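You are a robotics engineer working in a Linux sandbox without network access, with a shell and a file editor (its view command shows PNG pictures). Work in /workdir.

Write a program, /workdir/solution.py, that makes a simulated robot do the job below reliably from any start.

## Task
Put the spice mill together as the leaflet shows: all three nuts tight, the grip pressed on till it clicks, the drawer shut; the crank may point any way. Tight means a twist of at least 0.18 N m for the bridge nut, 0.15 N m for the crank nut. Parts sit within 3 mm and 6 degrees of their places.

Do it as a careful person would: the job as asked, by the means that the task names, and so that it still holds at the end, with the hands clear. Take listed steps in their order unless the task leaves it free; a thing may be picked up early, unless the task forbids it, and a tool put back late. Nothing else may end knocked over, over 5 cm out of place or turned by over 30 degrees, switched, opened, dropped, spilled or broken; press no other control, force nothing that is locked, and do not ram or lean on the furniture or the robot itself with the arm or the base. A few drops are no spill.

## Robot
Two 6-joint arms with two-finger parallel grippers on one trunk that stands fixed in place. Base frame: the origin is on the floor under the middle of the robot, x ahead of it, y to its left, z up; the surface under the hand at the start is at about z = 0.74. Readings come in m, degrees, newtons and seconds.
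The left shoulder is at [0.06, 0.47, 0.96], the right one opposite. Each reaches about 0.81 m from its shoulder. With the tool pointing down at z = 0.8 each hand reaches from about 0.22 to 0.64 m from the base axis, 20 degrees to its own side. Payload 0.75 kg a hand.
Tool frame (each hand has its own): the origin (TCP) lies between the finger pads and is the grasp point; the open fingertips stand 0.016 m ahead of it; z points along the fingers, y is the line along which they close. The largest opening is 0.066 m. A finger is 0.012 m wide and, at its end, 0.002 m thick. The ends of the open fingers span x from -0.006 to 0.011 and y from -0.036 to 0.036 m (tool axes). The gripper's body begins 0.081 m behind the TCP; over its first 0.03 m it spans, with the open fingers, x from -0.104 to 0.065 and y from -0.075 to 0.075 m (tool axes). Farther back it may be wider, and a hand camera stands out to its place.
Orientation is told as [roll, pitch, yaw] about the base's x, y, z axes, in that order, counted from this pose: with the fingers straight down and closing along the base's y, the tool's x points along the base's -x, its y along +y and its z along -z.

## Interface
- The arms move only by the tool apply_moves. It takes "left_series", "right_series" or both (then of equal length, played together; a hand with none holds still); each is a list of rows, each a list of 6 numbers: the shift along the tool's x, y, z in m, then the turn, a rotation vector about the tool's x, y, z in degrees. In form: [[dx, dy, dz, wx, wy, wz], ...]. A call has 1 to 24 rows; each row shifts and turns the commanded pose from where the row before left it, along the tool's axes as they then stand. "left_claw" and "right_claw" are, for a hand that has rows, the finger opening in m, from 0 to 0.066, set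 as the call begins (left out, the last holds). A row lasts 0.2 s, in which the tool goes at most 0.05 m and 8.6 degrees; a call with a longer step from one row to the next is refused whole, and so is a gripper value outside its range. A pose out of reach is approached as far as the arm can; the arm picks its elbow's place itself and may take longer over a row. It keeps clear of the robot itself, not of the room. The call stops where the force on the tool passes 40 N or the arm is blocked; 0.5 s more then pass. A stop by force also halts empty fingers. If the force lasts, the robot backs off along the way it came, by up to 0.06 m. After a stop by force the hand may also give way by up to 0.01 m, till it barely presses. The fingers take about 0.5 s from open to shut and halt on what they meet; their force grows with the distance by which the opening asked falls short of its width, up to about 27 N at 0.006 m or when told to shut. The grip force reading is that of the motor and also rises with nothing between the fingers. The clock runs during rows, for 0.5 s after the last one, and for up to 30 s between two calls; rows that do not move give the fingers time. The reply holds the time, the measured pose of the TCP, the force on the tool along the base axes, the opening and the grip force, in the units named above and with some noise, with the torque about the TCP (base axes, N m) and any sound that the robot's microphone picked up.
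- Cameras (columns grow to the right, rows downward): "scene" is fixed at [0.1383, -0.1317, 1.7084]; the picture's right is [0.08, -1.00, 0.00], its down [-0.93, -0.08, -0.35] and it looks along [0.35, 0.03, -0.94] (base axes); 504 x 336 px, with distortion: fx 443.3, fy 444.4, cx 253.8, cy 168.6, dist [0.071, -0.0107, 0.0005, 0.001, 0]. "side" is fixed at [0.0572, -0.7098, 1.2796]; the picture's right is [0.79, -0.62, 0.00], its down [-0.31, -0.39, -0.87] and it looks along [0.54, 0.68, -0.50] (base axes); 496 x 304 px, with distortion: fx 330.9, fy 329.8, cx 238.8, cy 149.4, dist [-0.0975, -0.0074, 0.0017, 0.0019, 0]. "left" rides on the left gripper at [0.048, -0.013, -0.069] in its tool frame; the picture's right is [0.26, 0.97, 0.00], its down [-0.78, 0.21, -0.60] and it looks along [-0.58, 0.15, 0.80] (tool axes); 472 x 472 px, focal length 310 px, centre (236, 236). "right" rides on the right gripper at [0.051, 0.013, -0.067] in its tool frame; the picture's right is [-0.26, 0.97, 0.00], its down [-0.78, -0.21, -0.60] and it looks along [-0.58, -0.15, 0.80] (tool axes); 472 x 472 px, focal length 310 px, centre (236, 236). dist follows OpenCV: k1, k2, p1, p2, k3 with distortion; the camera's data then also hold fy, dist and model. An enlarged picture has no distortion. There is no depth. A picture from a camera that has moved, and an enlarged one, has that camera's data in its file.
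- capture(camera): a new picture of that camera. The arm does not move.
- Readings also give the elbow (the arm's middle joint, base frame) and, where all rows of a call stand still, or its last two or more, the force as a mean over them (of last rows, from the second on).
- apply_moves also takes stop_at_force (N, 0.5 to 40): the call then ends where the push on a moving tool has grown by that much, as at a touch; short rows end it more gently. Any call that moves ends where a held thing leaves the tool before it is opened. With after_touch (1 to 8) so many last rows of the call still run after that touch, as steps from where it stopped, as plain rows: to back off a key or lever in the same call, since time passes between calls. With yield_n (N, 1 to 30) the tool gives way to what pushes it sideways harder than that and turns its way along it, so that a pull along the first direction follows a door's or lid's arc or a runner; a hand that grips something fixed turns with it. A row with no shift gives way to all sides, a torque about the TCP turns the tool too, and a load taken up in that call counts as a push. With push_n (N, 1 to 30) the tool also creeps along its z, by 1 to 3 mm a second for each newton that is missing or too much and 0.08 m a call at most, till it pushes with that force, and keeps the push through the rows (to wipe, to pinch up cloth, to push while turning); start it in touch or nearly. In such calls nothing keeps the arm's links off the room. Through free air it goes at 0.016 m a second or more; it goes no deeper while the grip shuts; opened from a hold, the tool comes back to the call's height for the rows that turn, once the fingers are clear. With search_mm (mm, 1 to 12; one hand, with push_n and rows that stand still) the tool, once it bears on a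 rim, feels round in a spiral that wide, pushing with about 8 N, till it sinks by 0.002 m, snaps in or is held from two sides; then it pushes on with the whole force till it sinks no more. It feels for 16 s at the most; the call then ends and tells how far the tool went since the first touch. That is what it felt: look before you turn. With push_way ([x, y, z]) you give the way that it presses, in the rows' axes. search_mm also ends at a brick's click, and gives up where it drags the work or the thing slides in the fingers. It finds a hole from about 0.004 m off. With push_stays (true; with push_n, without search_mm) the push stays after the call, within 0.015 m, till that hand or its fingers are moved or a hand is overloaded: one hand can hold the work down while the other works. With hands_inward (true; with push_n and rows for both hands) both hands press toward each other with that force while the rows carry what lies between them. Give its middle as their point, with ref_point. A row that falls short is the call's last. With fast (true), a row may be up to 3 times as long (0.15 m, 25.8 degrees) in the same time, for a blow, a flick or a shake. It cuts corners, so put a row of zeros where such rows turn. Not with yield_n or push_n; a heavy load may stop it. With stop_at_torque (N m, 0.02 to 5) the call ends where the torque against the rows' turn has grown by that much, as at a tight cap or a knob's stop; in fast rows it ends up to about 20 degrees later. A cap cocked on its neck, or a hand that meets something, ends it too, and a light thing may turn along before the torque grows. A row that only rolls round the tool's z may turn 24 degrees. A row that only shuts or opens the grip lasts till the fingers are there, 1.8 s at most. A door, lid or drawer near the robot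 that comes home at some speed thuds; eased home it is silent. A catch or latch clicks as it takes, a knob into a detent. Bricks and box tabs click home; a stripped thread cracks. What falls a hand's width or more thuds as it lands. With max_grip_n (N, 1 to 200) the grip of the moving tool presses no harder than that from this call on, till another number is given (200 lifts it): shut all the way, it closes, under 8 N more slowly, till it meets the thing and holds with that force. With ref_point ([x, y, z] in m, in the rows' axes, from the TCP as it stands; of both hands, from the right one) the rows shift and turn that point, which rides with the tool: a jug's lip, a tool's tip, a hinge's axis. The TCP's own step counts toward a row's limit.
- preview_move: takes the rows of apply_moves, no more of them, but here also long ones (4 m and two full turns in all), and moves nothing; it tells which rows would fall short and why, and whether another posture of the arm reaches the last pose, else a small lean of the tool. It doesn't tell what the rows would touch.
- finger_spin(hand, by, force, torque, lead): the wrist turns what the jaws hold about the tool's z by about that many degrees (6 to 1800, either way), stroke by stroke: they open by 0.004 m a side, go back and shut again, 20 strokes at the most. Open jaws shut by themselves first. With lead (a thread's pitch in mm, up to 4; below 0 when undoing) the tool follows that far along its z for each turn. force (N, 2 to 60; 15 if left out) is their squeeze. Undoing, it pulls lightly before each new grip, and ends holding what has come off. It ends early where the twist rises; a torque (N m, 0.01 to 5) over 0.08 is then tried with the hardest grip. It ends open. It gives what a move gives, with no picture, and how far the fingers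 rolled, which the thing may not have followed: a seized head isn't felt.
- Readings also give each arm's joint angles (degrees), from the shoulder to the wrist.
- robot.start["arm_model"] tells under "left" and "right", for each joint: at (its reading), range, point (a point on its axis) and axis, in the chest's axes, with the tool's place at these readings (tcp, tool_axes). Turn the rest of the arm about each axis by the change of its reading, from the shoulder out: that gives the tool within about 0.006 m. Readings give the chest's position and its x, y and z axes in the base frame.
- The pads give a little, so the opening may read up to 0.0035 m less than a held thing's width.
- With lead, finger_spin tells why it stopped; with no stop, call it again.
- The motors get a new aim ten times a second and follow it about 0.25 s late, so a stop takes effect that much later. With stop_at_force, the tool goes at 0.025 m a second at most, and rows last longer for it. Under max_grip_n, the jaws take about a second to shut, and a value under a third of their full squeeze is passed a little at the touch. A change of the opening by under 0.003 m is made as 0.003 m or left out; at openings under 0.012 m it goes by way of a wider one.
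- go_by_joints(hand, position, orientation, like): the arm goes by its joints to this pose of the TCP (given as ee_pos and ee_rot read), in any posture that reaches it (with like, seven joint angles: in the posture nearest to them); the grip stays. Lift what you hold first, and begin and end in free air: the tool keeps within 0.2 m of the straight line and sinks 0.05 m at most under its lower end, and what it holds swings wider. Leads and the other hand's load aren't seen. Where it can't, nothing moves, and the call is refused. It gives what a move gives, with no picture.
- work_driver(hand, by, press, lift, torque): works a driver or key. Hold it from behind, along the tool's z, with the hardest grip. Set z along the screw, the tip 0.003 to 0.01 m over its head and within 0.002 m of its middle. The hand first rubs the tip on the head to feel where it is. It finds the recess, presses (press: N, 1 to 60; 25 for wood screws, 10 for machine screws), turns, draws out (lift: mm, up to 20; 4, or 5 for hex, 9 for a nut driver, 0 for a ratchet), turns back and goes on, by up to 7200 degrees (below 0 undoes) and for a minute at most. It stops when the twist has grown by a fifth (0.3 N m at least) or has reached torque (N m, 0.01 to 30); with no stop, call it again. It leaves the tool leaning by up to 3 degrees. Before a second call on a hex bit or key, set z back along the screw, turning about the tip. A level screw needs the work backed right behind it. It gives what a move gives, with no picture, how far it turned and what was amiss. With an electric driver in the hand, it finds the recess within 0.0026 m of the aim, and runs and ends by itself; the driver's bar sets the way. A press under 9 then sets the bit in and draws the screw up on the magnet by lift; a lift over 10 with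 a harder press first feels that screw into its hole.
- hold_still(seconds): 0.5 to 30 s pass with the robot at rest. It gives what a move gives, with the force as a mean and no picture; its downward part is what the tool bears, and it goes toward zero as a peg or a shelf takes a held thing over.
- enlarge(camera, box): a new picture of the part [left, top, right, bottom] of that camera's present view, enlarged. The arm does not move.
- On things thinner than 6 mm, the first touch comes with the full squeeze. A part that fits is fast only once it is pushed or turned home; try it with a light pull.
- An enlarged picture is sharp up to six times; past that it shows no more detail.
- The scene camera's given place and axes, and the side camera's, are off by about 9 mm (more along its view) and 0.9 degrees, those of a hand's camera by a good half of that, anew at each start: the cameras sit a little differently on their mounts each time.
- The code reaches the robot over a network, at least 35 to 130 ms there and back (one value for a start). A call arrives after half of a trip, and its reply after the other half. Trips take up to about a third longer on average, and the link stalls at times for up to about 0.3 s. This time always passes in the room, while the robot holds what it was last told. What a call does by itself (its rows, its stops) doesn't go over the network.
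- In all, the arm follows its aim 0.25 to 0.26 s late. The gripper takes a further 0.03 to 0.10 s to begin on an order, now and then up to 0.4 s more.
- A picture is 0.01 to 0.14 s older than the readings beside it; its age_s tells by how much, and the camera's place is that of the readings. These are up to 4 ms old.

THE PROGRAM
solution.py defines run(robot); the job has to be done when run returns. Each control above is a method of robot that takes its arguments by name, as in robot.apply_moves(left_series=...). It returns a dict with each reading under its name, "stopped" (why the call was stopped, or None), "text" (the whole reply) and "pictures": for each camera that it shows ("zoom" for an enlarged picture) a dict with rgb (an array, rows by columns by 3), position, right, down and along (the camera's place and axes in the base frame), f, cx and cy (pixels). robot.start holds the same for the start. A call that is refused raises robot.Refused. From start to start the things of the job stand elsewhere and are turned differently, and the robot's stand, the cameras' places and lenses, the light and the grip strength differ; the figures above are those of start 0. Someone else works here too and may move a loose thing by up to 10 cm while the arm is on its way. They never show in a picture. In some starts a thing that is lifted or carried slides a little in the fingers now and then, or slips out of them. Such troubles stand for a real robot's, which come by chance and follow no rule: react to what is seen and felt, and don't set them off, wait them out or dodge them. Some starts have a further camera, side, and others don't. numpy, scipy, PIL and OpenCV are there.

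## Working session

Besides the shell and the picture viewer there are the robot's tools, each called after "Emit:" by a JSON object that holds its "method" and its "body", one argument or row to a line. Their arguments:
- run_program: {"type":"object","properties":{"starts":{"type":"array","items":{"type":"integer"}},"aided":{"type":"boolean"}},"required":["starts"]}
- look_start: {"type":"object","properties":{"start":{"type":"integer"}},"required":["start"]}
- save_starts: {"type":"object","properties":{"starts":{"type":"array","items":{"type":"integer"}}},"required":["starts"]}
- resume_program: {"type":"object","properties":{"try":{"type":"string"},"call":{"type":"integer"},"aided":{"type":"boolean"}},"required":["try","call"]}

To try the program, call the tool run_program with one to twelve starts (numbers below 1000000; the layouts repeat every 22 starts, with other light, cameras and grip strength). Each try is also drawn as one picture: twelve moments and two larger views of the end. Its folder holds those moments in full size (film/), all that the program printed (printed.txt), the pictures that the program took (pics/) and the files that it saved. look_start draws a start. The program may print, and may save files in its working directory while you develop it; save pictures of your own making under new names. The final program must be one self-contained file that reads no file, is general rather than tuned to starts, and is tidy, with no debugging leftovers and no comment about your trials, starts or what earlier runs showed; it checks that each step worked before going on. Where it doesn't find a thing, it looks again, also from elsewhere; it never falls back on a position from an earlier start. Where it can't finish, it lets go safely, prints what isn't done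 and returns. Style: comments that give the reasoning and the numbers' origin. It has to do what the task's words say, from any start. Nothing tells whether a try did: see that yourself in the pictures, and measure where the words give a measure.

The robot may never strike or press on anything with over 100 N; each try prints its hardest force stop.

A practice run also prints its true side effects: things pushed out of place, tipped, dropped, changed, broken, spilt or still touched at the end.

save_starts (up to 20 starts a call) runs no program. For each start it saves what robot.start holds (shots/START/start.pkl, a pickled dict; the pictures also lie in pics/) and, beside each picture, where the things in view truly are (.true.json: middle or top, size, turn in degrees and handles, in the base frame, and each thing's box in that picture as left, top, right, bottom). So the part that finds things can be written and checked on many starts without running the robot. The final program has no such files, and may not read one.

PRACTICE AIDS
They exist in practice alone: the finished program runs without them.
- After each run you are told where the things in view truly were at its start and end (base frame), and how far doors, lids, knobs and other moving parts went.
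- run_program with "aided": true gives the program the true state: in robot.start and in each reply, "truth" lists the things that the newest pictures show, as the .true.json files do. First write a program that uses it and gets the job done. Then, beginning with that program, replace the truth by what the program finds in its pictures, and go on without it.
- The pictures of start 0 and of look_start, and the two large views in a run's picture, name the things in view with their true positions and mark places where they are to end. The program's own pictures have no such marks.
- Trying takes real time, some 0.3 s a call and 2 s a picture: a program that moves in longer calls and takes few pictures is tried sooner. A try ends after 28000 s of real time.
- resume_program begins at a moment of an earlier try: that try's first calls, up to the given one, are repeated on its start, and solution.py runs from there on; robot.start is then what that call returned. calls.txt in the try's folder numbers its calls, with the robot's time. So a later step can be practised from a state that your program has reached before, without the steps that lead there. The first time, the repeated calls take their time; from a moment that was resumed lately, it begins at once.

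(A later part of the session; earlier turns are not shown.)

```bash
cd /workdir; cat src/80_steps.py; sed -n 1,400p src/30_arm.py
```

```text
# ---------------------------------------------------------------------------------------------------------------
# Work at the mill: fitting a part into its place and turning nuts
# ---------------------------------------------------------------------------------------------------------------

class Way:
    """How a part goes down onto its seat, by its heights above that.

    It comes in at rise, can catch at the entries, and is lowered to depth; it may stay slack higher than that.
    Where it catches, it is moved about by up to feel.
    """

    def __init__(self, rise, entries, depth, slack=3.0, feel=4.0):
        self.rise, self.entries, self.depth, self.slack, self.feel = rise, entries, depth, slack, feel


WAYS = {
    'spindle': Way(33, (11,), 1.5, feel=0),     # its pivot meets the recess's floor; moved about, it would only swing
    'ring': Way(112, (16,), 9),                 # the fingertips near the top plate; it slides down the rest
    'hopper': Way(96, (10,), 1.5, feel=0),      # it goes over the ring; held by its thin wall, it would swing too
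    'bridge': Way(61, (55.5, 36, 22), 1.5),     # the spindle's tip, its shoulder, the studs
    'nut': Way(16, (8,), 2, 8, 2.5),            # a nut comes to rest on its thread, just under the entry
    'crank': Way(27, (19.5,), 1.5),
    'cap': Way(16, (7.5,), 1.5, 8, 2.5),
    'grip': Way(24, (15.5,), 0, 5, 0),          # feeling about would only drag the crank along
}
THREADED = 'nut', 'cap'
PITCH, THREAD = 1.0, 6.1        # of all three nuts, and how far they go from taking the thread to their seats
FIRST_TURN = 32


class Fitter(Porter):
    def see_against_mill(self, arm, thing, sigma, tilts=(), **options):
        """Where the mill is by this arm's reckoning here and now, and a fit of a part on it in the same picture."""
        view = arm.look()
        mill = self.see_mill(arm, view=view)
        mill = np.eye(4) if mill is None else mill
        if thing is self.mill:
            return mill, None
        others = [(t.shape, t.pose if arm.held and t is arm.held[0] else mill @ t.pose)
                  for t in self.things if t.shape and t is not thing]
        turns = {'cap': (-20, 0, 20), 'crank': (-8, -4, 0, 4, 8)}.get(thing.kind, (0,))
        guesses = [mill @ turn(2, a) @ thing.pose for a in turns]
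        guesses += [mill @ shift(*thing.pose[:3, 3] + (0, 0, tilt / 2)) @ turn(2, a) @ turn(1, tilt) @ turn(2, -a)
                    @ pose(thing.pose[:3, :3]) for tilt in tilts for a in range(0, 360, 30)]
        return mill, locate(view, thing.shape, mill @ thing.pose, sigma, others=others, guesses=guesses, **options)

    def see_fitted(self, arm, thing, sigma, **options):
        """A fit of a part on the mill, free of the arm's errors."""
        mill, found = self.see_against_mill(arm, thing, sigma, **options)
        found.pose = inv(mill) @ found.pose
        return found

    def align(self, arm, support):
        """Notes how far the mill, or a part on it, is seen off its place by this arm's reckoning here and now."""
        sigma = (0.4, 0.4, 0.4, 0.6, 0.6, 0.1) if support.kind == 'spindle' else (1.5, 1.5, 0.7, 0.3, 0.3, 2.5)
        self.seen, found = self.see_against_mill(arm, support, sigma, reach=4 if support.kind == 'spindle' else 10)
        if found and found.score > 0.3:
            self.seen = found.pose @ inv(support.pose)

    def insert(self, hold, support):
        """Lowers the held part onto its seat.  Where it is held up, it is lifted and aimed anew."""
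        arm, thing = hold.arm, hold.arm.held[0]
        way, self.seen = WAYS[thing.kind], np.eye(4)

        def tool(height):
            return self.seen @ shift(z=height) @ hold.pose @ inv(arm.held[1])

        def followed(goal):
            """Whether the part went down with the hand, rather than turning or sliding in the fingers."""
            self.see_held(arm)
            off = gap(self.seen @ shift(z=goal) @ hold.pose, arm.pose @ arm.held[1])
            print('  FOLLOWED', off)
            return off[2] < way.slack + 2 and norm(off[3:5]) < 7

        def pass_entry(entry, goal):
            self.lower(arm, tool(entry + 9), step=10)
            for attempt in range(4 if way.feel else 10):
                self.align(arm, support)
                self.see_held(arm)
                # The pictures' error comes back at each look, so later attempts aim a little beside.
                self.seen = shift(*apply(turn(2, 137 * attempt), (0.75 * max(attempt - 1, 0) ** 0.5, 0, 0))) @ self.seen
                self.lower(arm, tool(entry + 4), step=3, feel=0)
                if (arm.pose - tool(entry))[2, 3] > -1:
                    arm.settle(tool(entry + 2.5), 0.5, 3, np.inf, 6)
                left = self.lower(arm, tool(goal), entry - goal - 2, 3, way.feel, self.seen if thing.kind == 'bridge' else None)
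                print('  LEFT', thing.kind, entry, round(left, 1), gap(tool(goal), arm.pose))
                if left < way.slack and (self.take_thread(arm) if thing.kind in THREADED else followed(goal)):
                    return True
                self.lift(arm, (tool(entry + 10) - arm.pose)[2, 3])
                arm.line(shift(z=max((arm.pose - tool(0))[2, 3], entry + 6)) @ tool(0), 5)

        self.travel(arm, self.raised(arm, tool(way.rise), 22))
        try:
            arm.line(tool(way.rise + 10), 6)
            if all(pass_entry(e, way.depth if e == way.entries[-1] else e - 5) for e in way.entries):
                return
            self.lift(arm, (tool(way.rise + 10) - arm.pose)[2, 3])
        except Trouble as trouble:
            # What slips out here may well have dropped into its place.
            arm.jaws(hold.grasp.opening)
            self.withdraw(arm)
            seat = shift(z=THREAD * (thing.kind in THREADED)) @ hold.pose
            raise Trouble(str(trouble), None if self.see_seated(arm, thing, seat) > 0.5 else thing) from None
        raise Trouble(f'the {thing.kind} did not go into its place')

    def take_thread(self, arm):
        """Gives the held nut its first turn, and tells whether it has taken the thread.  A pull would lift the spindle."""
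        start, (nut, held) = arm.pose, arm.held
        axis = shift(*(start @ held)[:3, 3])
        arm.follow([axis @ turn(2, -a) @ inv(axis) @ start for a in np.linspace(0, FIRST_TURN, 9)[1:]])
        drift = (arm.pose @ held - axis)[:3, 3]
        print('    first turn', drift, arm.force)
        return self.caught(arm) if nut.kind == 'nut' else norm(drift[:2]) < 2.5 and drift[2] > -3.5

    def caught(self, arm):
        """Whether the held part is fast, so that a light pull doesn't lift it."""
        start, pulled = arm.pose, 0
        while arm.force[2] > -6 and pulled < 60:
            arm.line(shift(z=10) @ arm.pose, 5)
            pulled += 10
            print('    pull', gap(start, arm.pose), arm.force)
            if (arm.pose - start)[2, 3] > 4.5:
                return False
        arm.line(shift(z=-pulled) @ arm.pose, 8)
        return True

    def see_seated(self, arm, thing, seat):
        """Looks whether a part is on its seat; one that is clearly seen off it stays loose.  Gives the fit's score."""
        thing.pose = seat
        spin = {'crank': 5, 'bridge': 3, 'cap': 20}.get(thing.kind, 0.1)
        found = self.see_fitted(arm, thing, (1, 1, 3, 2, 2, spin))
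        if found.score < 0.5:
            found = self.see_fitted(arm, thing, (6, 6, 6, 12, 12, spin), tilts=(7, 14, 21), reach=10, keep=6)
        off = gap(seat, found.pose)
        print('  SEATED', thing.kind, round(found.score, 2), found.count, off)
        thing.loose = found.score > 0.5 and (norm(off[:3]) > 3.5 or norm(off[3:5]) > 7)
        if thing.loose:
            thing.pose = found.pose
        return found.score

    def release(self, hold, seat):
        """Lets go of a part on the mill, and checks that it sits."""
        arm, thing = hold.arm, hold.arm.held[0]
        self.let_go(arm, min(hold.grasp.opening, hold.grasp.width + 10))
        self.see_seated(arm, thing, seat)
        if thing.loose:
            raise Trouble(f'the {thing.kind} sits askew')

    def stroke(self, hold, torque, fast, press):
        """Shuts the fingers on a nut and turns it down.  Gives the angle, and whether the twist rose to torque."""
        arm, axis = hold.arm, self.seen @ hold.pose
        start = arm.pose
        angles = np.linspace(0, hold.stroke, int(hold.stroke / (15 if fast else 7.5)) + 2)[1:]
        # Three rows stand still while the fingers shut.
        arm.follow([start] * 3 + [axis @ turn(2, -a) @ shift(z=-press) @ inv(axis) @ start for a in angles], 0,
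                   fast=fast, stop_at_torque=torque)
        print('    stroke', gap(start, arm.pose)[5].round(), arm.force, arm.torque, round(arm.width, 1))
        if arm.width < hold.grasp.width - 8:
            return 0.0, False
        return -gap(start, arm.pose)[5], 'torque' in (arm.reply['stopped'] or '')

    def swing_back(self, hold, height):
        """Opens the fingers and takes them back to where a stroke begins, on a nut at a height above its seat."""
        arm, axis = hold.arm, self.seen @ hold.pose
        arm.ease()

        def tool(angle, lift):
            return axis @ turn(2, angle) @ shift(z=height + lift) @ hold.grasp.pose @ SHALLOW

        angle = wrap(heading((inv(axis) @ arm.pose)[:2, 1])) - 90
        # The shoulder's friction can let the hand sag by 15 mm on the way, so it goes back that much higher.
        path = [tool(a, 14) for a in np.linspace(angle, 0, int(-angle / 15) + 2)]
        arm.follow([arm.pose] * 3 + path + [tool(0, lift) for lift in (8, 3, 0)], hold.grasp.opening, fast=True)
        arm.settle(tool(0, 0), 2.5, 3, 3)

    def screw(self, hold, nut, torque=None, press=0):
        """Turns a nut down stroke by stroke, till the twist reaches torque; without one, to just above its seat."""
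        arm, seat = hold.arm, pose(None, hold.pose[:3, 3])
        height, stops, low = (nut.pose - seat)[2, 3], 0, 0
        for n in range(int(2.5 * THREAD / PITCH * 360 / hold.stroke) + 10):
            # Weak fingers slip before the twist is reached; then it comes down, but not under the task's figure.
            asked = max((torque or 0) - max(low - 1200, 0) / 4000, 0.16)
            angle, stopped = self.stroke(hold, asked, low == 0, press)
            height -= PITCH * angle / 360
            self.swing_back(hold, max(height, 0))
            nut.pose = shift(z=max(height, 0)) @ seat
            if n % 4 == 0 or stopped or angle == 0:
                found = self.see_fitted(arm, nut, (0.7, 0.7, 2, 0.5, 0.5, 20 if nut.kind == 'cap' else 0.1))
                print('  HEIGHT', nut.kind, n, round(height, 2), round(found.score, 2), gap(seat, found.pose)[:3], stopped, round(angle), low)
                # Counting turns is the finer measure; the picture tells when the nut hasn't followed the fingers.
                if found.score > 0.5 and abs((found.pose - seat)[2, 3] - 1 - height) > 3:
                    height = (found.pose - seat)[2, 3] - 1
                elif found.score <= 0.5 and angle == 0:
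                    raise Trouble(f'the {nut.kind} fell off its thread', nut)
            low += angle * (height < 1)
            stops = (stops + 1) * stopped
            if height < 3 and (stops >= 2 if torque else stopped or height < 0.8):
                nut.pose = seat
                return self.withdraw(arm)
            if stops > 3:
                break
        raise Trouble(f'the {nut.kind} did not go down')

    def start_nut(self, hold, support):
        """Sets the held nut on its thread, where it stays from then on."""
        nut = hold.arm.held[0]
        self.insert(hold, support)
        nut.pose, nut.loose, hold.arm.held = shift(z=THREAD - PITCH * FIRST_TURN / 360) @ hold.pose, False, None
        self.swing_back(hold, THREAD)
        return nut

    def reach_nut(self, nut, seat, arms):
        """Brings open fingers to a nut that is on its thread; gives the hold for turning it."""
        room = self.room(nut)
        hold = min((hold_for_turning(seat, arm, grasp, room) for arm in arms for grasp in grasps_for(nut.kind)),
                   key=lambda h: h.cost + h.grasp.cost)
        if hold.cost == np.inf:
            raise Trouble(f'no hand can turn the {nut.kind}')
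        if len(arms) > 1:
            self.park(self.other(hold.arm))
        P = shift(z=(nut.pose - seat)[2, 3]) @ hold.pose @ hold.grasp.pose @ SHALLOW
        self.travel(hold.arm, shift(z=24) @ P, hold.grasp.opening)
        self.align(hold.arm, self.mill)
        self.lower(hold.arm, self.seen @ P, step=6)
        hold.arm.settle(self.seen @ P, 2, 2, 2)
        return hold

    def teamwork(self, M):
        """With the crank at a pose: a hold that steadies it and leaves the other hand most room to turn the cap.

        The open fingers stand astride the crank's end, which keeps it from turning but leaves it free to rise.
        """
        fixed = [t for t in self.things if t.kind not in ('crank', 'cap')]
        best = Hold(np.inf, None, None, M)
        for holder in self.arms:
            for tilt in (76, 68, 60, 52, 45):
                grasp = pinch((62, 0, 3), 180, tilt, 14, spare=12)
                P = M @ grasp.pose
                hold = easiest(holder, grasp, Room(fixed), grasp.opening, [(M, [P, shift(z=35) @ P])])
                if hold.cost + 0.4 < best.cost:
                    room = Room([*fixed, Thing('crank', M), Thing('hand', P)])
                    hold.cost += min(hold_for_turning(CAP_SEAT, self.other(holder), g, room).cost + g.cost
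                                     for g in grasps_for('cap'))
                    best = min(best, hold, key=lambda h: h.cost)
        return best

    def find_crank(self, crank):
        """Finds which way the crank points, for a touch is enough to turn it."""
        # Seen from the scene camera, the crank stands out over the mat beyond the mill.
        corners = level(oblong(-90, 90, -90, 90), CRANK_SEAT[2, 3])
        corners -= (corners - self.scene[:3, 3]) * corners[:, 2:] / (corners[:, 2:] - self.scene[2, 3])
        view, others = self.overview(corners[:, :2]), self.scenery(crank)
        guess = max((CRANK_SEAT @ turn(2, a) for a in range(0, 360, 4)),
                    key=lambda M: view.slide(crank.shape, M, 5, others)[0])
        found = locate(view, crank.shape, guess, (2, 2, 2, 1, 3, 4), others=others)
        print('  CRANK', round(found.score, 2), to_vector(found.pose))
        if found.score > 0.35:
            crank.pose = CRANK_SEAT @ turn(2, heading(found.pose[:2, 0]))

    def steady(self, crank, hold):
        """Puts a hand astride the crank and brings it to the hold's heading.  The hand stays, in the other's way."""
        arm = hold.arm
        self.park(self.other(arm))
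        self.travel(arm, shift(z=45) @ crank.pose @ hold.grasp.pose, 40)
        arm.line(shift(z=32) @ crank.pose @ hold.grasp.pose, 6)
        crank.pose = crank.pose @ SAGGING
        found = self.see_fitted(arm, crank, (2, 2, 2, 1, 3, 5))
        print('  CRANK', round(found.score, 2), to_vector(found.pose))
        crank.pose = CRANK_SEAT @ turn(2, heading((found if found.score > 0.4 else crank).pose[:2, 0]))
        self.lower(arm, crank.pose @ hold.grasp.pose, step=8)
        arm.jaws(hold.grasp.opening)
        arm.settle(hold.pose @ hold.grasp.pose, 2, 3, 3)
        crank.pose = hold.pose
        self.things.append(Thing('hand', arm.pose))

    def push(self, arm, P, step=5.0):
        """Moves the hand toward the mill's back, to a pose or till something holds it.  Gives the way left."""
        lag = 0.0
        while True:
            start = arm.pose
            way = gap(start, P)
            left = way[0]
            print('    push', gap(P, arm.pose), round(lag, 1), arm.force)
            if left < 1 or lag > 14:
                arm.line(shift(-lag) @ start, 6)
                return left
            way *= 1 if lag < 7 else 0
            way[0] = min(step, left + 0.5)
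            # Raising the hand would first wind up the shoulder's friction, and then lift it too far.
            way[2] = 0 if arm.bearing else min(way[2], 0)
            arm.line(moved(start, way), step / 2.5)
            lag = max(lag + way[0] - (arm.pose - start)[0, 3], 0)
# ---------------------------------------------------------------------------------------------------------------
# The arms.  The links' lengths and the joints' ranges are those of robot.start["arm_model"].
# ---------------------------------------------------------------------------------------------------------------

SHOULDERS = {'left': np.array([60, 470, 960.0]), 'right': np.array([60, -470, 960.0])}
UPPER_ARM, ELBOW_KINK, FOREARM, HAND = np.hypot(60, 300), np.degrees(np.arctan2(60, 300)), 300, 200
# The ranges less a margin for sag and corrections; elbow and wrist also keep away from straight.
LOWEST, HIGHEST = np.array([-120, -95, 28, -150, 14, -168]), np.array([120, 67, 165, 150, 122, 168])
OPEN = 66
GENTLY = 15         # newtons: well over what the joints' friction reads as


def forward(q, side):
    """The pose that the robot reads at joint angles q, in its base frame."""
    return (shift(*SHOULDERS[side]) @ turn(2, q[0]) @ turn(1, q[1]) @ shift(60, 0, 300) @ turn(1, q[2])
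            @ shift(z=FOREARM) @ turn(2, q[3]) @ turn(1, q[4]) @ turn(2, q[5]) @ shift(z=HAND))


def inverse(M, side):
    """The joint angles for such a pose, elbow up; the elbow is straight where the pose is out of reach."""
    wrist = M[:3, 3] - HAND * M[:3, 2] - SHOULDERS[side]
    bend = np.arccos(np.clip((wrist @ wrist - UPPER_ARM ** 2 - FOREARM ** 2) / (2 * UPPER_ARM * FOREARM), -1, 1))
    q1, q3 = heading(wrist), np.degrees(bend) + ELBOW_KINK
    q2 = (heading((wrist[2], norm(wrist[:2]))) - ELBOW_KINK
          - heading((UPPER_ARM + FOREARM * np.cos(bend), FOREARM * np.sin(bend))))
    W = (turn(2, q1) @ turn(1, q2 + q3)).T @ pose(M[:3, :3])
    return np.array([q1, q2, q3, heading(W[:2, 2]), slant(W), heading((-W[2, 0], W[2, 1]))])


class Arm:
    """One arm with its gripper and camera.

    The true tool pose is base @ forward(read angles + offsets) @ tool; calibration finds all three.  Moves are
    always counted from the pose that is read, so whatever the last move fell short by is made up in the next.
    """

    def __init__(self, robot, side):
        self.robot, self.side = robot, side
        self.base, self.offsets, self.tool = np.eye(4), np.zeros(6), np.eye(4)
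        self.held, self.hold, self.heard = None, None, ''       # held is a part and its pose in the tool's frame
        self.take(robot.start)
        self.mount = inv(self.reading) @ camera_pose(robot.start['pictures'][side])
        self.eye = self.mount
        self.lens = robot.start['pictures'][side]

    def take(self, reply):
        R = Rotation.from_euler('xyz', reply[self.side + '_ee_rot'], degrees=True).as_matrix() @ np.diag([-1, 1, -1])
        self.reading = pose(R, np.array(reply[self.side + '_ee_pos']) * 1e3)
        self.width = reply[self.side + '_gripper_width'] * 1e3
        self.force = np.array(reply[self.side + '_ft_force'], float)
        self.torque = np.array(reply[self.side + '_wrist_torque'], float)
        self.reply = reply
        self.heard += reply.get('heard') or ''

    def pose_at(self, q):
        return self.base @ forward(q + self.offsets, self.side) @ self.tool

    def joints_for(self, P):
        return inverse(inv(self.base) @ P @ inv(self.tool), self.side) - self.offsets

    @property
    def joints(self):
        return inverse(self.reading, self.side)

    @property
    def pose(self):
        return self.pose_at(self.joints)

    @property
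    def shoulder(self):
        return apply(self.base, SHOULDERS[self.side])

    def margin(self, P):
        """How many degrees the joints have to spare at a pose."""
        q = self.joints_for(P)
        return min((q - LOWEST).min(), (HIGHEST - q).min())

    def strain(self, P):
        """Grows as the elbow straightens: a step outward then also moves the hand up or down, by up to seven times."""
        return max(1 / np.sin(np.radians(max(self.joints_for(P)[2] - ELBOW_KINK, 5)) / 2) / 3 - 0.7, 0)

    def play(self, readings, claw=None, **options):
        """Moves through poses as the robot would read them.  Tells whether the move ran to its end."""
        for first in range(0, len(readings), 24):
            last, rows = self.reading, []
            for M in readings[first:first + 24]:
                row = to_vector(inv(last) @ M)
                # What the arm lags by comes on top of the first row, which must stay within a row's limits.
                row /= max(1, max(norm(row[:3]) / 48, norm(row[3:]) / 8.4) / (3 if options.get('fast') else 1))
                rows.append([float(v) for v in (*row[:3] / 1e3, *row[3:])])
                last = last @ from_vector(row)
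            order = {self.side + '_series': rows, **options}
            if claw is not None:
                order[self.side + '_claw'] = float(np.clip(claw, 0, OPEN)) / 1e3
            self.take(self.robot.apply_moves(**order))
            if self.held and self.width < 0.4 * self.hold.grasp.width:
                (thing, held), self.held = self.held, None
                thing.pose = self.pose @ held
                raise Trouble(f'the {thing.kind} slipped out of the fingers', thing)
            if self.reply['stopped']:
                return False
        return True

    def follow(self, poses, claw=None, **options):
        return self.play([forward(self.joints_for(P), self.side) for P in poses], claw, **options)

    def line(self, P, step=12.0, claw=None, **options):
        """Goes straight to a pose in rows of about step."""
        start = self.pose
        way = gap(start, P)
        n = int(max(norm(way[:3]) / step, norm(way[3:]) / min(step, 6))) + 1
        return self.follow([moved(start, way * (i + 1) / n) for i in range(n)], claw, **options)

    def swing(self, q, claw=None):
        """Goes to joint angles, turning all joints evenly; it starts and ends softly."""
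        start = self.joints
        probe = [forward(start + (q - start) * t, self.side) for t in np.linspace(0, 1, 9)]
        ways = np.array([gap(a, b) for a, b in zip(probe, probe[1:])])
        n = int(8 * max(norm(ways[:, :3], axis=1).max() / 40, norm(ways[:, 3:], axis=1).max() / 7)) + 3
        speed = np.r_[0.3, np.ones(n - 2), 0.3]
        return self.play([forward(start + (q - start) * t, self.side) for t in np.cumsum(speed) / speed.sum()], claw)

    @property
    def overstretched(self):
        """Whether the elbow has gone through straight; it can't fold from there."""
        return self.reply[self.side + '_joint angles'][3] < ELBOW_KINK + 1

    def jump(self, q):
        """Goes to joint angles by the robot's own way, which also brings an overstretched elbow back."""
        M, mirror = forward(q, self.side), -1 if self.side == 'left' else 1
        angles = Rotation.from_matrix(M[:3, :3] @ np.diag([-1, 1, -1])).as_euler('xyz', degrees=True)
        like = np.insert(q * (mirror, 1, 1, mirror, 1, mirror), 2, 0)
        self.take(self.robot.go_by_joints(hand=self.side, position=list(M[:3, 3] / 1e3), orientation=list(angles),
                                          like=list(like)))

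    def jaws(self, width, **options):
        self.play([self.reading] * 2, width, **options)

    def settle(self, P, within=0.6, above=1.5, below=1.5, tries=8):
        """Creeps to a pose through the joints' friction.  It nears the height from above, where the lag is least."""
        for _ in range(tries):
            way = gap(self.pose, P)
            if -above < way[2] < below:
                if norm(way[:2]) < within and norm(way[3:]) < 0.7:
                    break
                way[2] = 0
            way[2] *= 0.7 if way[2] < 0 else 1.3
            if not self.line(moved(self.pose, way), 2, stop_at_force=GENTLY) or norm(self.force) > GENTLY:
                break

    def nod(self, depth):
        """Aims lower with the shoulder alone.  Till that overcomes its friction, the hand then stays where it is."""
        reach = norm((self.pose[:3, 3] - self.shoulder)[:2])
        self.play([forward(self.joints + (0, np.degrees(depth / reach) * k, 0, 0, 0, 0), self.side) for k in (0.5, 1)])

    @property
    def bearing(self):
        """Whether the hand presses down on something: in free air the joints' friction reads as 3 N at most."""
        return self.force[2] > 5

    def ease(self):
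        """Takes the downward push off, so that the hand doesn't drop when it lets go.  It gives 1 mm for up to 1.3 N."""
        for _ in range(5):
            if self.force[2] < 3:
                break
            self.line(shift(z=self.force[2] - 1) @ self.pose, 6)

    def fingers(self, tool, shapes=FINGER_MASKS):
        return [(shape, tool @ shift(y=side * self.width / 2)) for shape, side in zip(shapes, (1, -1))]

    def look(self, at=None, size=None):
        """A view from the hand's camera; with a point, enlarged to about size (mm) around it."""
        if at is None:
            picture = self.robot.capture(camera=self.side)['pictures'][self.side]
        else:
            whole = View(self.lens, self.pose @ self.eye)
            half = np.clip(0.5 * size * whole.f / norm(at - whole.camera[:3, 3]), 45, whole.size.min() / 2)
            u = np.clip(whole.pixels(at), half, whole.size - half)
            box = [int(v) for v in (*(u - half), *(u + half))]
            picture = self.robot.enlarge(camera=self.side, box=box)['pictures']['zoom']
        self.reading = camera_pose(picture) @ inv(self.mount)
        if self.held:
            self.held[0].pose = self.pose @ self.held[1]
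        view = View(picture, self.pose @ self.eye, self.fingers(self.pose))
        view.joints = self.joints
        return view

    def find_eye(self):
        """Finds how the camera really sits on the hand, from the fingers' outlines at three openings."""
        sights = []
        for width in (26, 45, OPEN):
            self.jaws(width)
            view = self.look()
            view.camera, view.blockers = self.mount, []
            sights += [(view, shape, offset) for shape, offset in self.fingers(np.eye(4), FINGERS)]
        # The mount can be off by 15 mm, mostly along the view, and by about half a degree; a fit draws in from 4 mm.
        starts = sorted(product(range(-15, 16, 5), range(-15, 16, 5), range(-18, 19, 6)),
                        key=lambda offset: norm(np.multiply(offset, (1, 1, 0.6))))
        best = Fit(np.eye(4), 0, 0, None)
        for offset in starts[:120]:
            found = fit(sights, shift(*self.mount[:3, :3] @ offset), np.eye(4), (5, 5, 7, 0.4, 0.4, 0.4), self.mount,
                        reaches=(30, 20, 14, 10, 6, 4, 3, 2, 2))
            best = max(best, found, key=lambda f: f.score)
            if best.score > 0.78:
                break
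        self.eye = inv(best.pose) @ self.mount
        print('eye', best.score, self.eye[:3, 3])
        return best.score
```

```bash
cd /workdir; grep -vE "^   ! |    (sink|shove|wiggle)" runs/043_start34/printed.txt | cut -c1-200 | sed -n '14,200p' | grep -v "LEFT spindle" | head -70; sed -n '345,372p' runs/043_start34/moves.txt | cut -c1-260
```

```text
   see 36 mill 0.75 n404 d [-13.32 -11.85   5.88  -2.65   0.45   0.38]
   see 39 mill 0.84 n365 d [4.3  4.43 2.83 0.9  0.03 0.61]
   see 43 mill 0.80 n318 d [-0.81  0.17 -0.58 -0.01  0.21  0.03]
   see 46 mill 0.79 n297 d [ 0.13  0.34 -0.81  0.01  0.21 -0.04]
   see 49 mill 0.74 n388 d [-0.05 -0.29 -0.09 -0.3   0.   -0.05]
   see 52 mill 0.84 n375 d [-0.58 -0.32 -0.53  0.01 -0.17  0.24]
   see 55 mill 0.75 n479 d [ 0.44 -0.43  0.52 -0.26 -0.16 -0.07]
eye 0.9702643752098083 [ 47.51  12.14 -71.16]
   see 67 mill 0.78 n383 d [ 5.74 -0.03  2.86  0.94 -1.06 -2.21]
   see 70 mill 0.87 n370 d [-3.37  2.82  2.51  0.14  0.4   0.58]
   see 73 mill 0.78 n349 d [ 0.2  -0.3  -1.18 -0.21  0.13  0.08]
   see 77 mill 0.76 n370 d [-0.06  0.33 -0.35  0.13 -0.02  0.03]
   see 80 mill 0.79 n356 d [ 0.11 -0.09  0.74  0.09  0.03  0.  ]
   see 83 mill 0.85 n356 d [-0.9  -1.03  0.25  0.04 -0.49  0.15]
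   see 86 mill 0.81 n464 d [ 0.16  0.19 -0.18  0.26 -0.21  0.05]
CHECKPOINT 0 call 88 t 94.2 wall 92
==== STEP 1 put the drawer in call 88 t 94.2
PLAN drawer left 0.4 0.6 [-14.92  -0.    26.46] 20 [-30.09 328.61   0.     0.     0.    20.  ] left 0.4 0.4 [-21.08   0.    26.46] 20 [-52.   0.   9.   0.   3.   0.]
CARRY drawer left 0.4 0.6 [ -14.92   -0.     26.46 -177.27    0.     31.26] [-30.09 328.61   0.     0.     0.    20.  ]
   see 92 drawer 0.70 n571 d [-0.15 -2.48  1.61 -0.56  0.17 -0.13]
   see 94 drawer 0.70 n651 d [-0.44 -0.1   1.81 -0.58  0.21 -0.07]
before [ 0.31  0.49 -0.73  0.3  -0.1   0.11]
width 57.1 [ 0.12  0.8  -0.83  0.35 -0.02  0.08]
   see 106 drawer 0.67 n629 d [ 0.16  1.25  0.13  0.06  0.09 -0.06]
   see 106 drawer 0.67 n629 d [ 0.16  1.25  0.13  0.06  0.09 -0.06]
   see 111 drawer 0.71 n626 d [ 0.   -0.02  0.04  0.09  0.03 -0.06]
   see 111 drawer 0.71 n626 d [ 0.   -0.02  0.04  0.09  0.03 -0.06]
   see 124 drawer 0.83 n482 d [-1.3  -0.65 -0.83 -0.04  0.68 -0.03]
   see 126 drawer 0.82 n510 d [-0.1  -0.44 -0.41 -0.05  0.68 -0.  ]
before [-0.11  0.14  0.01 -0.14 -0.27  0.12]
width 57.1 [-0.09  0.61 -0.38 -0.11 -0.37  0.31]
   see 139 drawer 0.86 n496 d [ 0.67  0.88  0.02  0.16  0.03 -0.05]
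   see 139 drawer 0.87 n496 d [ 0.67  0.88  0.02  0.16  0.03 -0.06]
   see 147 mill 0.85 n385 d [-0.16 -1.78  1.56  0.1   0.31 -0.03]
   see 148 drawer 0.88 n501 d [ 0.02 -0.01  0.01 -0.01 -0.02  0.03]
   see 148 drawer 0.88 n501 d [ 0.02 -0.01  0.01 -0.01 -0.02  0.03]
    push [-44.98   0.43  -0.4    0.28   0.15   0.09] 0.0 [ 0.   1.5 -0.3]
    push [-40.74   1.12  -0.84  -0.    -0.04   0.1 ] 0 [-3.1  4.   1.7]
    push [-37.46  -0.65  -0.47  -0.18  -0.04   0.06] 0.2 [-2.   4.2 -0.6]
    push [-33.58   0.26  -0.18  -0.07  -0.13  -0.1 ] 0 [-2.5  3.4  0.3]
    push [-30.19   0.58  -0.79  -0.06  -0.02   0.02] 0.1 [-1.3  3.2  0.9]
    push [-27.29  -0.89  -1.11  -0.05  -0.02  -0.06] 0.7 [-3.1  3.8  0.8]
    push [-24.1   -0.88  -0.92  -0.04  -0.12  -0.15] 1.0 [-2.6  2.5  0.3]
    push [-23.86  -1.42  -1.11   0.16   0.28  -0.06] 4.3 [-5.4  5.   2.6]
    push [-23.75  -1.71  -1.     0.26   0.38  -0.02] 7.7 [-7.5  6.6  4. ]
    push [-23.81  -1.97  -1.09   0.45   0.67   0.06] 11.2 [-10.4   8.7   4.4]
    push [-23.77  -3.    -3.17   0.85   1.17  -0.1 ] 14.7 [-13.9  10.5   5.3]
   see 176 mill 0.88 n390 d [-0.08 -1.58  1.71  0.05  0.32 -0.03]
   see 177 drawer 0.42 n505 d [ 1.16 -0.24  2.56 -0.29 -1.37  0.33]
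   see 177 drawer 0.88 n518 d [ 0.76 -0.07  1.53 -0.38 -3.99  0.14]
    push [-44.98  -0.47  -0.06   0.04  -0.11  -0.02] 0.0 [-3.5  3.   0.3]
    push [-41.03  -0.66  -0.1   -0.24  -0.2   -0.08] 0 [-2.5  3.1  1.3]
    push [-36.75   0.45  -0.12  -0.23  -0.19   0.03] 0 [-1.9  3.1  1.5]
    push [-33.98  -0.81  -0.18   0.27  -0.1   -0.01] 0.7 [-2.9  3.6  0.8]
    push [-30.61  -0.14   0.08   0.2    0.32  -0.2 ] 0.9 [-2.   3.4  0.6]
    push [-27.06   1.23   0.05  -0.1    0.12   0.12] 0.8 [-2.7  3.3  0.5]
    push [-22.86  -1.07  -0.17  -0.19   0.01   0.33] 0.1 [-4.   3.8  1.9]
    push [-19.78  -0.33  -0.28  -0.06  -0.06  -0.34] 0.5 [-3.4  3.1  1.1]
    push [-16.08  -0.13  -0.28  -0.06  -0.07   0.08] 0.3 [-3.1  4.3  0.5]
    push [-12.18   0.58  -0.28   0.05  -0.06   0.13] 0 [-2.3  3.2  0.7]
    push [-9.27  0.6  -0.17  0.25 -0.06  0.1 ] 0.6 [-4.   4.5 -0.1]
    push [-5.18  0.62  0.8   0.17 -0.06  0.1 ] 0 [-3.2  4.1 -0.8]
    push [-1.51 -0.91  0.03 -0.2   0.35  0.06] 0 [-4.5  5.   2. ]
    push [-0.61 -0.11  0.15  0.    0.16 -0.2 ] 1.1 [-1.8  3.2  0. ]
CHECKPOINT 1 call 208 t 251.5 wall 271
==== STEP 2 shut the drawer call 208 t 251.5
   see 212 mill 0.87 n419 d [-0.91 -0.97  1.19  0.04  0.3   0.22]
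    push [-65.21   2.21  -1.16   0.11  -0.03   0.18] 0.0 [-1.7  2.2  0.4]
    push [-60.96  -0.85  -0.78   0.    -0.24  -0.06] 1.7 [-0.1  3.1  2.1]
    push [-54.47  -1.65  -0.11   0.04  -0.03  -0.13] 1.3 [-1.6  1.8  2.3]
431 628.6 apply l 2 [ 1.3  0.1  2.7 -0.   0.3 -0. ] {} -> [0.5578, 0.0583, 0.9908] [-1.6, -27.9, -37.3] F [5.4, 12.2, 5.8] T [-0.71, 0.93, -0.51] w 0.0089 26.5 
432 634.1 apply l 24 [ 22.1 -21.7  35.7   1.2   0.1   1.4] {'stop_at_force': 15} -> [0.5579, 0.0581, 0.9905] [-1.6, -27.9, -37.3] F [7.6, 12.0, 5.0] T [-0.7, 0.89, -0.49] w 0.0089 26.1 {'left hand out of reach, approached as far as the arm can': 'row 24 (row 2
433 634.9 apply l 12 [ 33.3 -32.5  53.2   1.8   0.1   2.1] {'stop_at_force': 15} -> [0.5579, 0.0581, 0.9905] [-1.7, -27.9, -37.3] F [7.1, 12.2, 5.2] T [-0.74, 0.9, -0.53] w 0.0089 25.9 {'left hand out of reach, approached as far as the arm can': 'row 1 (row 1:
434 635.7 apply l 8 [  4.5 -35.1  -1.3   2.    0.1   2.6] {} -> [0.558, 0.0581, 0.9904] [-1.7, -27.9, -37.3] F [6.2, 12.8, 5.6] T [-0.72, 0.92, -0.53] w 0.0089 26.0 {'left hand out of reach, approached as far as the arm can': 'row 1 (row 1: the arm would meet 
437 641.6 apply l 24 [ 21.  -20.9  36.4   1.2  -0.    1.4] {'stop_at_force': 15} -> [0.558, 0.058, 0.9902] [-1.7, -27.9, -37.3] F [7.6, 11.3, 4.8] T [-0.73, 0.88, -0.55] w 0.0089 25.7 
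438 642.5 apply l 12 [ 31.4 -31.5  54.1   1.8  -0.1   2.1] {'stop_at_force': 15} -> [0.5581, 0.058, 0.9902] [-1.7, -27.9, -37.3] F [6.9, 11.8, 4.6] T [-0.71, 0.92, -0.5] w 0.0089 26.3 {'left hand out of reach, approached as far as the arm can': 'row 1 (row 1: 
439 643.3 apply l 24 [ 21.  -21.   36.2   1.2  -0.    1.4] {'stop_at_force': 15} -> [0.5581, 0.058, 0.9901] [-1.7, -27.9, -37.3] F [6.9, 11.9, 5.0] T [-0.72, 0.88, -0.5] w 0.0089 25.9 {'left hand out of reach, approached as far as the arm can': 'row 1 (row 1: 
440 644.1 apply l 12 [ 31.5 -31.5  54.1   1.8  -0.1   2.1] {'stop_at_force': 15} -> [0.5581, 0.058, 0.9901] [-1.7, -27.9, -37.3] F [6.3, 11.0, 5.1] T [-0.73, 0.92, -0.52] w 0.0089 26.4 {'left hand out of reach, approached as far as the arm can': 'row 1 (row 1:
441 649.5 apply l 24 [ 21.  -21.   36.1   1.2  -0.    1.4] {'stop_at_force': 15} -> [0.5581, 0.0579, 0.99] [-1.7, -27.9, -37.3] F [7.4, 11.7, 5.5] T [-0.72, 0.92, -0.51] w 0.0089 26.1 
442 650.4 apply l 12 [ 31.5 -31.4  54.    1.8  -0.1   2.1] {'stop_at_force': 15} -> [0.5581, 0.0579, 0.99] [-1.7, -27.9, -37.3] F [6.2, 12.5, 5.6] T [-0.74, 0.88, -0.52] w 0.0089 25.6 {'left hand out of reach, approached as far as the arm can': 'row 1 (row 1: 
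443 651.2 apply l 7 [  2.7 -34.1  -0.4   2.   -0.    2.6] {} -> [0.5581, 0.0579, 0.9899] [-1.7, -27.9, -37.3] F [6.9, 11.8, 5.4] T [-0.7, 0.84, -0.53] w 0.0089 26.3 {'left hand out of reach, approached as far as the arm can': 'row 1 (row 1: the arm would meet 
446 657.1 apply l 24 [ 22.7 -20.3  35.2   1.2   0.    1.4] {'stop_at_force': 15} -> [0.5582, 0.0579, 0.9897] [-1.7, -27.9, -37.3] F [7.0, 12.1, 5.3] T [-0.75, 0.88, -0.49] w 0.0089 26.0 
447 658.0 apply l 12 [ 33.7 -30.5  52.5   1.8   0.    2.2] {'stop_at_force': 15} -> [0.5582, 0.0579, 0.9897] [-1.7, -27.9, -37.3] F [6.0, 11.6, 5.2] T [-0.75, 0.89, -0.48] w 0.0089 26.4 {'left hand out of reach, approached as far as the arm can': 'row 1 (row 1
448 658.8 apply l 24 [ 23.1 -20.9  36.1   1.3   0.    1.5] {'stop_at_force': 15} -> [0.5582, 0.0579, 0.9897] [-1.7, -27.9, -37.3] F [7.5, 11.9, 5.3] T [-0.67, 0.87, -0.52] w 0.0089 26.1 {'left hand out of reach, approached as far as the arm can': 'row 1 (row 1
449 659.6 apply l 11 [ 33.8 -30.5  52.6   1.8   0.    2.2] {'stop_at_force': 15} -> [0.5582, 0.0578, 0.9896] [-1.7, -27.9, -37.3] F [7.3, 11.5, 5.2] T [-0.72, 0.87, -0.5] w 0.0089 26.1 {'left hand out of reach, approached as far as the arm can': 'row 1 (row 1:
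450 665.1 apply l 24 [ 23.1 -20.9  36.1   1.3   0.    1.5] {'stop_at_force': 15} -> [0.5582, 0.0578, 0.9895] [-1.7, -27.9, -37.3] F [6.4, 11.9, 5.4] T [-0.73, 0.88, -0.47] w 0.0089 26.0 
451 665.9 apply l 11 [ 33.8 -30.4  52.4   1.8   0.    2.2] {'stop_at_force': 15} -> [0.5582, 0.0578, 0.9895] [-1.7, -27.9, -37.3] F [7.7, 11.3, 5.5] T [-0.75, 0.88, -0.51] w 0.0089 25.8 {'left hand out of reach, approached as far as the arm can': 'row 1 (row 1
452 670.9 apply l 24 [ 23.1 -20.9  36.    1.3   0.    1.5] {'stop_at_force': 15} -> [0.5583, 0.0578, 0.989] [-1.7, -27.8, -37.3] F [6.9, 11.2, 5.9] T [-0.74, 0.86, -0.52] w 0.0089 26.1 {'left hand out of reach, approached as far as the arm can': 'row 22 (row 2
453 671.8 apply l 11 [ 33.6 -30.5  52.    1.8  -0.1   2.2] {'stop_at_force': 15} -> [0.5583, 0.0578, 0.989] [-1.7, -27.8, -37.3] F [7.1, 12.2, 5.5] T [-0.73, 0.87, -0.47] w 0.0089 25.9 {'left hand out of reach, approached as far as the arm can': 'row 1 (row 1:
454 672.6 apply l 7 [  5.2 -33.1  -1.7   2.1  -0.1   2.6] {} -> [0.5583, 0.0578, 0.989] [-1.7, -27.8, -37.3] F [7.8, 10.6, 5.3] T [-0.71, 0.87, -0.47] w 0.0089 25.8 {'left hand out of reach, approached as far as the arm can': 'row 1 (row 1: the arm would meet 
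457 678.5 apply l 24 [ 21.5 -22.3  35.2   1.2   0.1   1.5] {'stop_at_force': 15} -> [0.5583, 0.0578, 0.9889] [-1.7, -27.8, -37.3] F [7.3, 10.9, 5.5] T [-0.73, 0.84, -0.48] w 0.0089 25.8 
458 679.4 apply l 12 [ 32.1 -33.5  52.5   1.7   0.1   2.2] {'stop_at_force': 15} -> [0.5583, 0.0578, 0.9889] [-1.7, -27.8, -37.3] F [7.4, 11.6, 5.2] T [-0.69, 0.85, -0.47] w 0.0089 26.1 {'left hand out of reach, approached as far as the arm can': 'row 1 (row 1
459 684.8 apply l 24 [ 21.3 -22.3  35.1   1.1   0.1   1.5] {'stop_at_force': 15} -> [0.5583, 0.0577, 0.9888] [-1.7, -27.8, -37.3] F [7.9, 11.0, 5.3] T [-0.68, 0.86, -0.49] w 0.0089 26.2 
460 685.6 apply l 12 [ 32.1 -33.4  52.5   1.7   0.1   2.2] {'stop_at_force': 15} -> [0.5583, 0.0577, 0.9888] [-1.7, -27.8, -37.3] F [7.1, 11.6, 5.1] T [-0.72, 0.84, -0.47] w 0.0089 26.3 {'left hand out of reach, approached as far as the arm can': 'row 1 (row 1
461 689.7 apply l 24 [ 21.4 -22.3  35.1   1.1   0.1   1.5] {'stop_at_force': 15} -> [0.5584, 0.0577, 0.9887] [-1.7, -27.8, -37.3] F [7.7, 12.1, 5.0] T [-0.72, 0.87, -0.46] w 0.0089 25.7 {'left hand out of reach, approached as far as the arm can': 'row 17 (row 
462 690.5 apply l 12 [ 32.1 -33.5  52.4   1.7   0.1   2.2] {'stop_at_force': 15} -> [0.5584, 0.0577, 0.9887] [-1.7, -27.8, -37.3] F [7.8, 11.6, 5.5] T [-0.69, 0.82, -0.47] w 0.0089 26.0 {'left hand out of reach, approached as far as the arm can': 'row 1 (row 1
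463 691.3 apply l 8 [  4.  -36.   -1.    1.9   0.1   2.7] {} -> [0.5584, 0.0577, 0.9887] [-1.7, -27.8, -37.3] F [7.6, 11.3, 5.3] T [-0.73, 0.85, -0.46] w 0.0089 26.4 {'left hand out of reach, approached as far as the arm can': 'row 1 (row 1: the arm would meet
466 697.2 apply l 24 [ 21.9 -20.3  36.3   1.3  -0.1   1.6] {'stop_at_force': 15} -> [0.5584, 0.0577, 0.9886] [-1.7, -27.8, -37.3] F [7.6, 11.7, 5.7] T [-0.7, 0.88, -0.48] w 0.0089 26.3 
```

```bash
cd /workdir; grep -vE "^   ! |    (sink|shove|wiggle|push)|see .* mill" runs/043_start23/printed.txt | cut -c1-200 | head -90; ls runs/043_start23 | head -80 | tr '\n' ' '
```

```text
==== STEP 0 find the mill and its parts call 0 t 0
survey drawer 0.86 [-140.76  209.05    0.      0.      0.     10.98]
survey block 0.85 [  0.32 137.57   0.     0.     0.    21.4 ]
survey hopper 0.87 [141.98 265.23   0.     0.     0.    -0.81]
survey bridge 0.06 [-216.15 -472.59    0.      0.      0.      0.21]
survey crank 0.81 [  28.63 -120.86    0.      0.      0.    174.49]
survey ring 0.89 [-145.83  105.52    0.      0.      0.      0.51]
survey nut 0.76 [ -69.16 -286.41    0.      0.      0.      0.89]
survey nut 0.78 [-123.61 -101.62    0.      0.      0.     -0.49]
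survey cap 0.87 [-183.88 -108.36    0.      0.      0.     14.83]
survey grip 0.0 None
eye 0.9254223108291626 [ 31.68  -6.94 -61.19]
eye 0.8633340001106262 [ 54.41  18.86 -73.96]
survey bridge 0.07 [ 231.87 -475.13    0.      0.      0.     -0.15]
survey grip 0.0 None
survey bridge 0.0 None
survey grip 0.0 None
survey bridge 0.27 [-266.11 -108.69    0.      0.      0.    156.29]
survey grip 0.0 None
survey bridge 0.0 None
survey grip 0.0 None
survey bridge 0.0 None
survey grip 0.06 [132.83 279.57   7.74  52.91  61.38 -68.7 ]
survey bridge 0.0 None
survey grip 1.0 [ 57.77 -15.61   7.74  -1.78  75.19   2.31]
survey bridge 0.0 None
survey bridge 0.0 None
survey bridge 0.71 [-252.93 -161.37   -0.      0.      0.     91.15]
CHECKPOINT 0 call 117 t 120.3 wall 129
==== STEP 1 put the drawer in call 117 t 120.3
PLAN drawer left 0.5 0.3 [-21.08   0.    26.46] 20 [-52.   0.   9.   0.   3.   0.]
   see 121 drawer 0.11 n512 d [ 0.4  11.71  0.58 -0.15 -0.03 -4.19]
Trying to put the drawer in: the drawer is not where it was.
survey drawer 0.87 [-78.98 236.97  -0.     0.     0.    10.57]
PLAN drawer left 0.5 0.3 [-21.08   0.    26.46] 20 [-52.   0.   9.   0.   3.   0.]
   see 137 drawer 0.81 n514 d [ 0.43 -2.5  -0.07 -0.03  0.61 -0.04]
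   see 139 drawer 0.79 n570 d [ 0.42 -0.16 -0.36  0.22  0.59  0.05]
before [ 0.15 -0.24 -0.46 -0.06  0.1  -0.1 ]
width 57.1 [ 0.42 -0.94 -0.56 -0.05  0.1  -0.39]
   see 149 drawer 0.78 n554 d [-0.21 -1.15  0.81 -0.24 -0.05 -0.26]
   see 149 drawer 0.78 n554 d [-0.21 -1.15  0.81 -0.23 -0.05 -0.26]
Trying to put the drawer in: the left arm was stopped on its way: stopped in row 5 (left hand): the held thing left the tool; the commanded pose is now the measured one.
Trying to put the drawer in: the drawer slipped out of the fingers.
survey drawer 0.6 [-106.16  -16.71   29.      7.83 -123.53 -123.53]
inspect drawer 0.4 [-101.68  -16.27   32.    179.56   12.56   -0.  ]
CARRY drawer right 1.3 0.6 [-24.69   0.     9.98  73.21  -0.   164.44] [-184.29  -34.9    32.04  -71.68   41.38  102.37]
   see 174 drawer 0.49 n362 d [ 0.97  1.84  0.62 -0.55 -0.6   0.86]
   see 176 drawer 0.41 n408 d [ 1.46  0.28 -1.17 -0.91 -0.13 -0.05]
before [-0.85 -0.43 -0.54 -0.06  0.    0.01]
width 57.2 [-1.05 -0.26 -0.84 -0.18 -0.03  0.26]
   see 192 drawer 0.62 n444 d [-2.05 -0.18  5.    0.71 -4.31 -0.19]
   see 192 drawer 0.62 n284 d [-2.34 -0.52  5.11  0.68 -4.37 -0.6 ]
   see 197 drawer 0.50 n440 d [-1.04  0.37  0.17  0.38  1.16 -0.9 ]
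   see 197 drawer 0.67 n437 d [-0.28 -0.14  0.16 -0.18  0.33  0.07]
inspect drawer 0.94 [-219.36   25.25   32.   -156.11   89.62    0.  ]
CARRY drawer right 1.1 0.4 [ 18.69   0.     9.98   0.   -48.     0.  ] [-180.68  -41.15   48.14  -36.47  -63.17  -52.08]
   see 211 drawer 0.74 n294 d [ 0.1  -0.69 -1.36  0.33  0.36 -0.6 ]
   see 213 drawer 0.62 n328 d [ 0.17 -0.52 -0.93  0.61  0.71  0.7 ]
before [-0.46 -0.55  0.26 -0.29  0.13 -0.42]
width 57.1 [ 0.44  0.72  0.37 -0.09  0.18 -0.59]
   see 224 drawer 0.70 n198 d [-0.64  1.   -2.   -3.21 -1.25  1.45]
   see 224 drawer 0.73 n199 d [-0.54  1.75 -3.45 -5.38 -2.94  0.44]
   see 229 drawer 0.87 n199 d [-1.59  0.38 -0.43 -0.06  2.42  1.57]
   see 229 drawer 0.91 n198 d [ 0.34 -0.96 -0.25 -2.06 -0.79  1.06]
inspect drawer 0.4 [-167.55  -67.18   32.   -154.85   91.77    0.  ]
CARRY drawer right 1.2 1.6 [-11.31  -0.     9.98 -73.21   0.   164.44] [-180.68  -16.15   48.14  -36.47  -63.17  -52.08]
   see 243 drawer 0.45 n345 d [ 4.12 -1.77  3.21  0.03  0.48  0.43]
   see 245 drawer 0.37 n334 d [ 1.88 -2.91 -1.46 -0.2   0.23 -0.07]
before [-0.14  0.19 -0.38  0.18  0.12  0.07]
width 57.2 [-1.03 -0.01 -1.31  0.14  0.18  0.05]
   see 258 drawer 0.48 n352 d [-3.16  4.56  4.67 -6.9  -2.92  0.56]
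   see 258 drawer 0.63 n355 d [ -3.75   4.77   7.13 -10.63  -6.11  -0.01]
   see 264 drawer 0.64 n341 d [ 0.05 -0.02  0.09  0.15  0.09  0.16]
   see 264 drawer 0.64 n338 d [0.02 0.03 0.04 0.2  0.13 0.11]
inspect drawer 0.74 [-169.63  -52.88    0.      0.      0.    -80.91]
PLAN drawer left 0.2 0.3 [-21.08   0.    26.46] 20 [-52.   0.   9.   0.   3.   0.]
   see 278 drawer 0.76 n527 d [-1.38  0.25  1.66  0.04  0.01  0.01]
   see 280 drawer 0.77 n565 d [-0.1  -0.54  2.09  0.02 -0.08 -0.07]
before [-0.47 -0.38  0.98 -0.17 -0.11  0.18]
width 57.1 [-0.47 -1.91  1.   -0.13 -0.29 -0.05]
   see 291 drawer 0.77 n540 d [-0.46 -2.01  0.14 -0.26 -0.12 -0.25]
   see 291 drawer 0.78 n539 d [-0.46 -2.01  0.14 -0.25 -0.13 -0.25]
   see 299 drawer 0.72 n545 d [-0.03  0.12  0.11  0.05 -0.1   0.03]
   see 299 drawer 0.72 n545 d [-0.03  0.12  0.11  0.05 -0.1   0.03]
CHECKPOINT 1 call 323 t 411.6 wall 457
==== STEP 2 shut the drawer call 323 t 411.6
   see 348 drawer 0.76 n157 d [0.07 0.87 0.36 0.17 0.57 0.3 ]
  SHUT 0.3611453930186883 0.76 [-0.28  0.87  0.36  0.18  0.57  0.3 ]
CHECKPOINT 2 call 349 t 441.8 wall 495
==== STEP 3 stand the spindle in the body call 349 t 441.8
calls.txt ck_0.pkl ck_1.pkl ck_2.pkl d0014_mill.jpg d0036_mill.jpg d0039_mill.jpg d0043_mill.jpg d0046_mill.jpg d0049_mill.jpg d0052_mill.jpg d0055_mill.jpg d0066_mill.jpg d0069_mill.jpg d0073_mill.jpg d0076_mill.jpg d0080_mill.jpg d0083_mill.jpg d0086_mill.jpg d0121_drawer.jpg d0137_drawer.jpg d0139_drawer.jpg d0149_drawer.jpg d0174_drawer.jpg d0176_drawer.jpg d0192_drawer.jpg d0197_drawer.jpg d0211_drawer.jpg d0213_drawer.jpg d0224_drawer.jpg d0229_drawer.jpg d0243_drawer.jpg d0245_drawer.jpg d0258_drawer.jpg d0264_drawer.jpg d0278_drawer.jpg d0280_drawer.jpg d0291_drawer.jpg d0298_mill.jpg d0299_drawer.jpg d0327_mill.jpg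 d0348_drawer.jpg d0348_mill.jpg d0356_bridge.jpg d0403_bridge.jpg d0428_bridge.jpg d0453_bridge.jpg d0478_bridge.jpg d0503_bridge.jpg d0528_bridge.jpg d0553_bridge.jpg film film.png moves.txt pics printed.txt solution.py v0014_mill.pkl v0036_mill.pkl v0039_mill.pkl v0043_mill.pkl v0046_mill.pkl v0049_mill.pkl v0052_mill.pkl v0055_mill.pkl v0066_mill.pkl v0069_mill.pkl v0073_mill.pkl v0076_mill.pkl v0080_mill.pkl v0083_mill.pkl v0086_mill.pkl v0121_drawer.pkl v0137_drawer.pkl v0139_drawer.pkl v0149_drawer.pkl v0174_drawer.pkl v0176_drawer.pkl v0192_drawer.pkl v0197_drawer.pkl 
```

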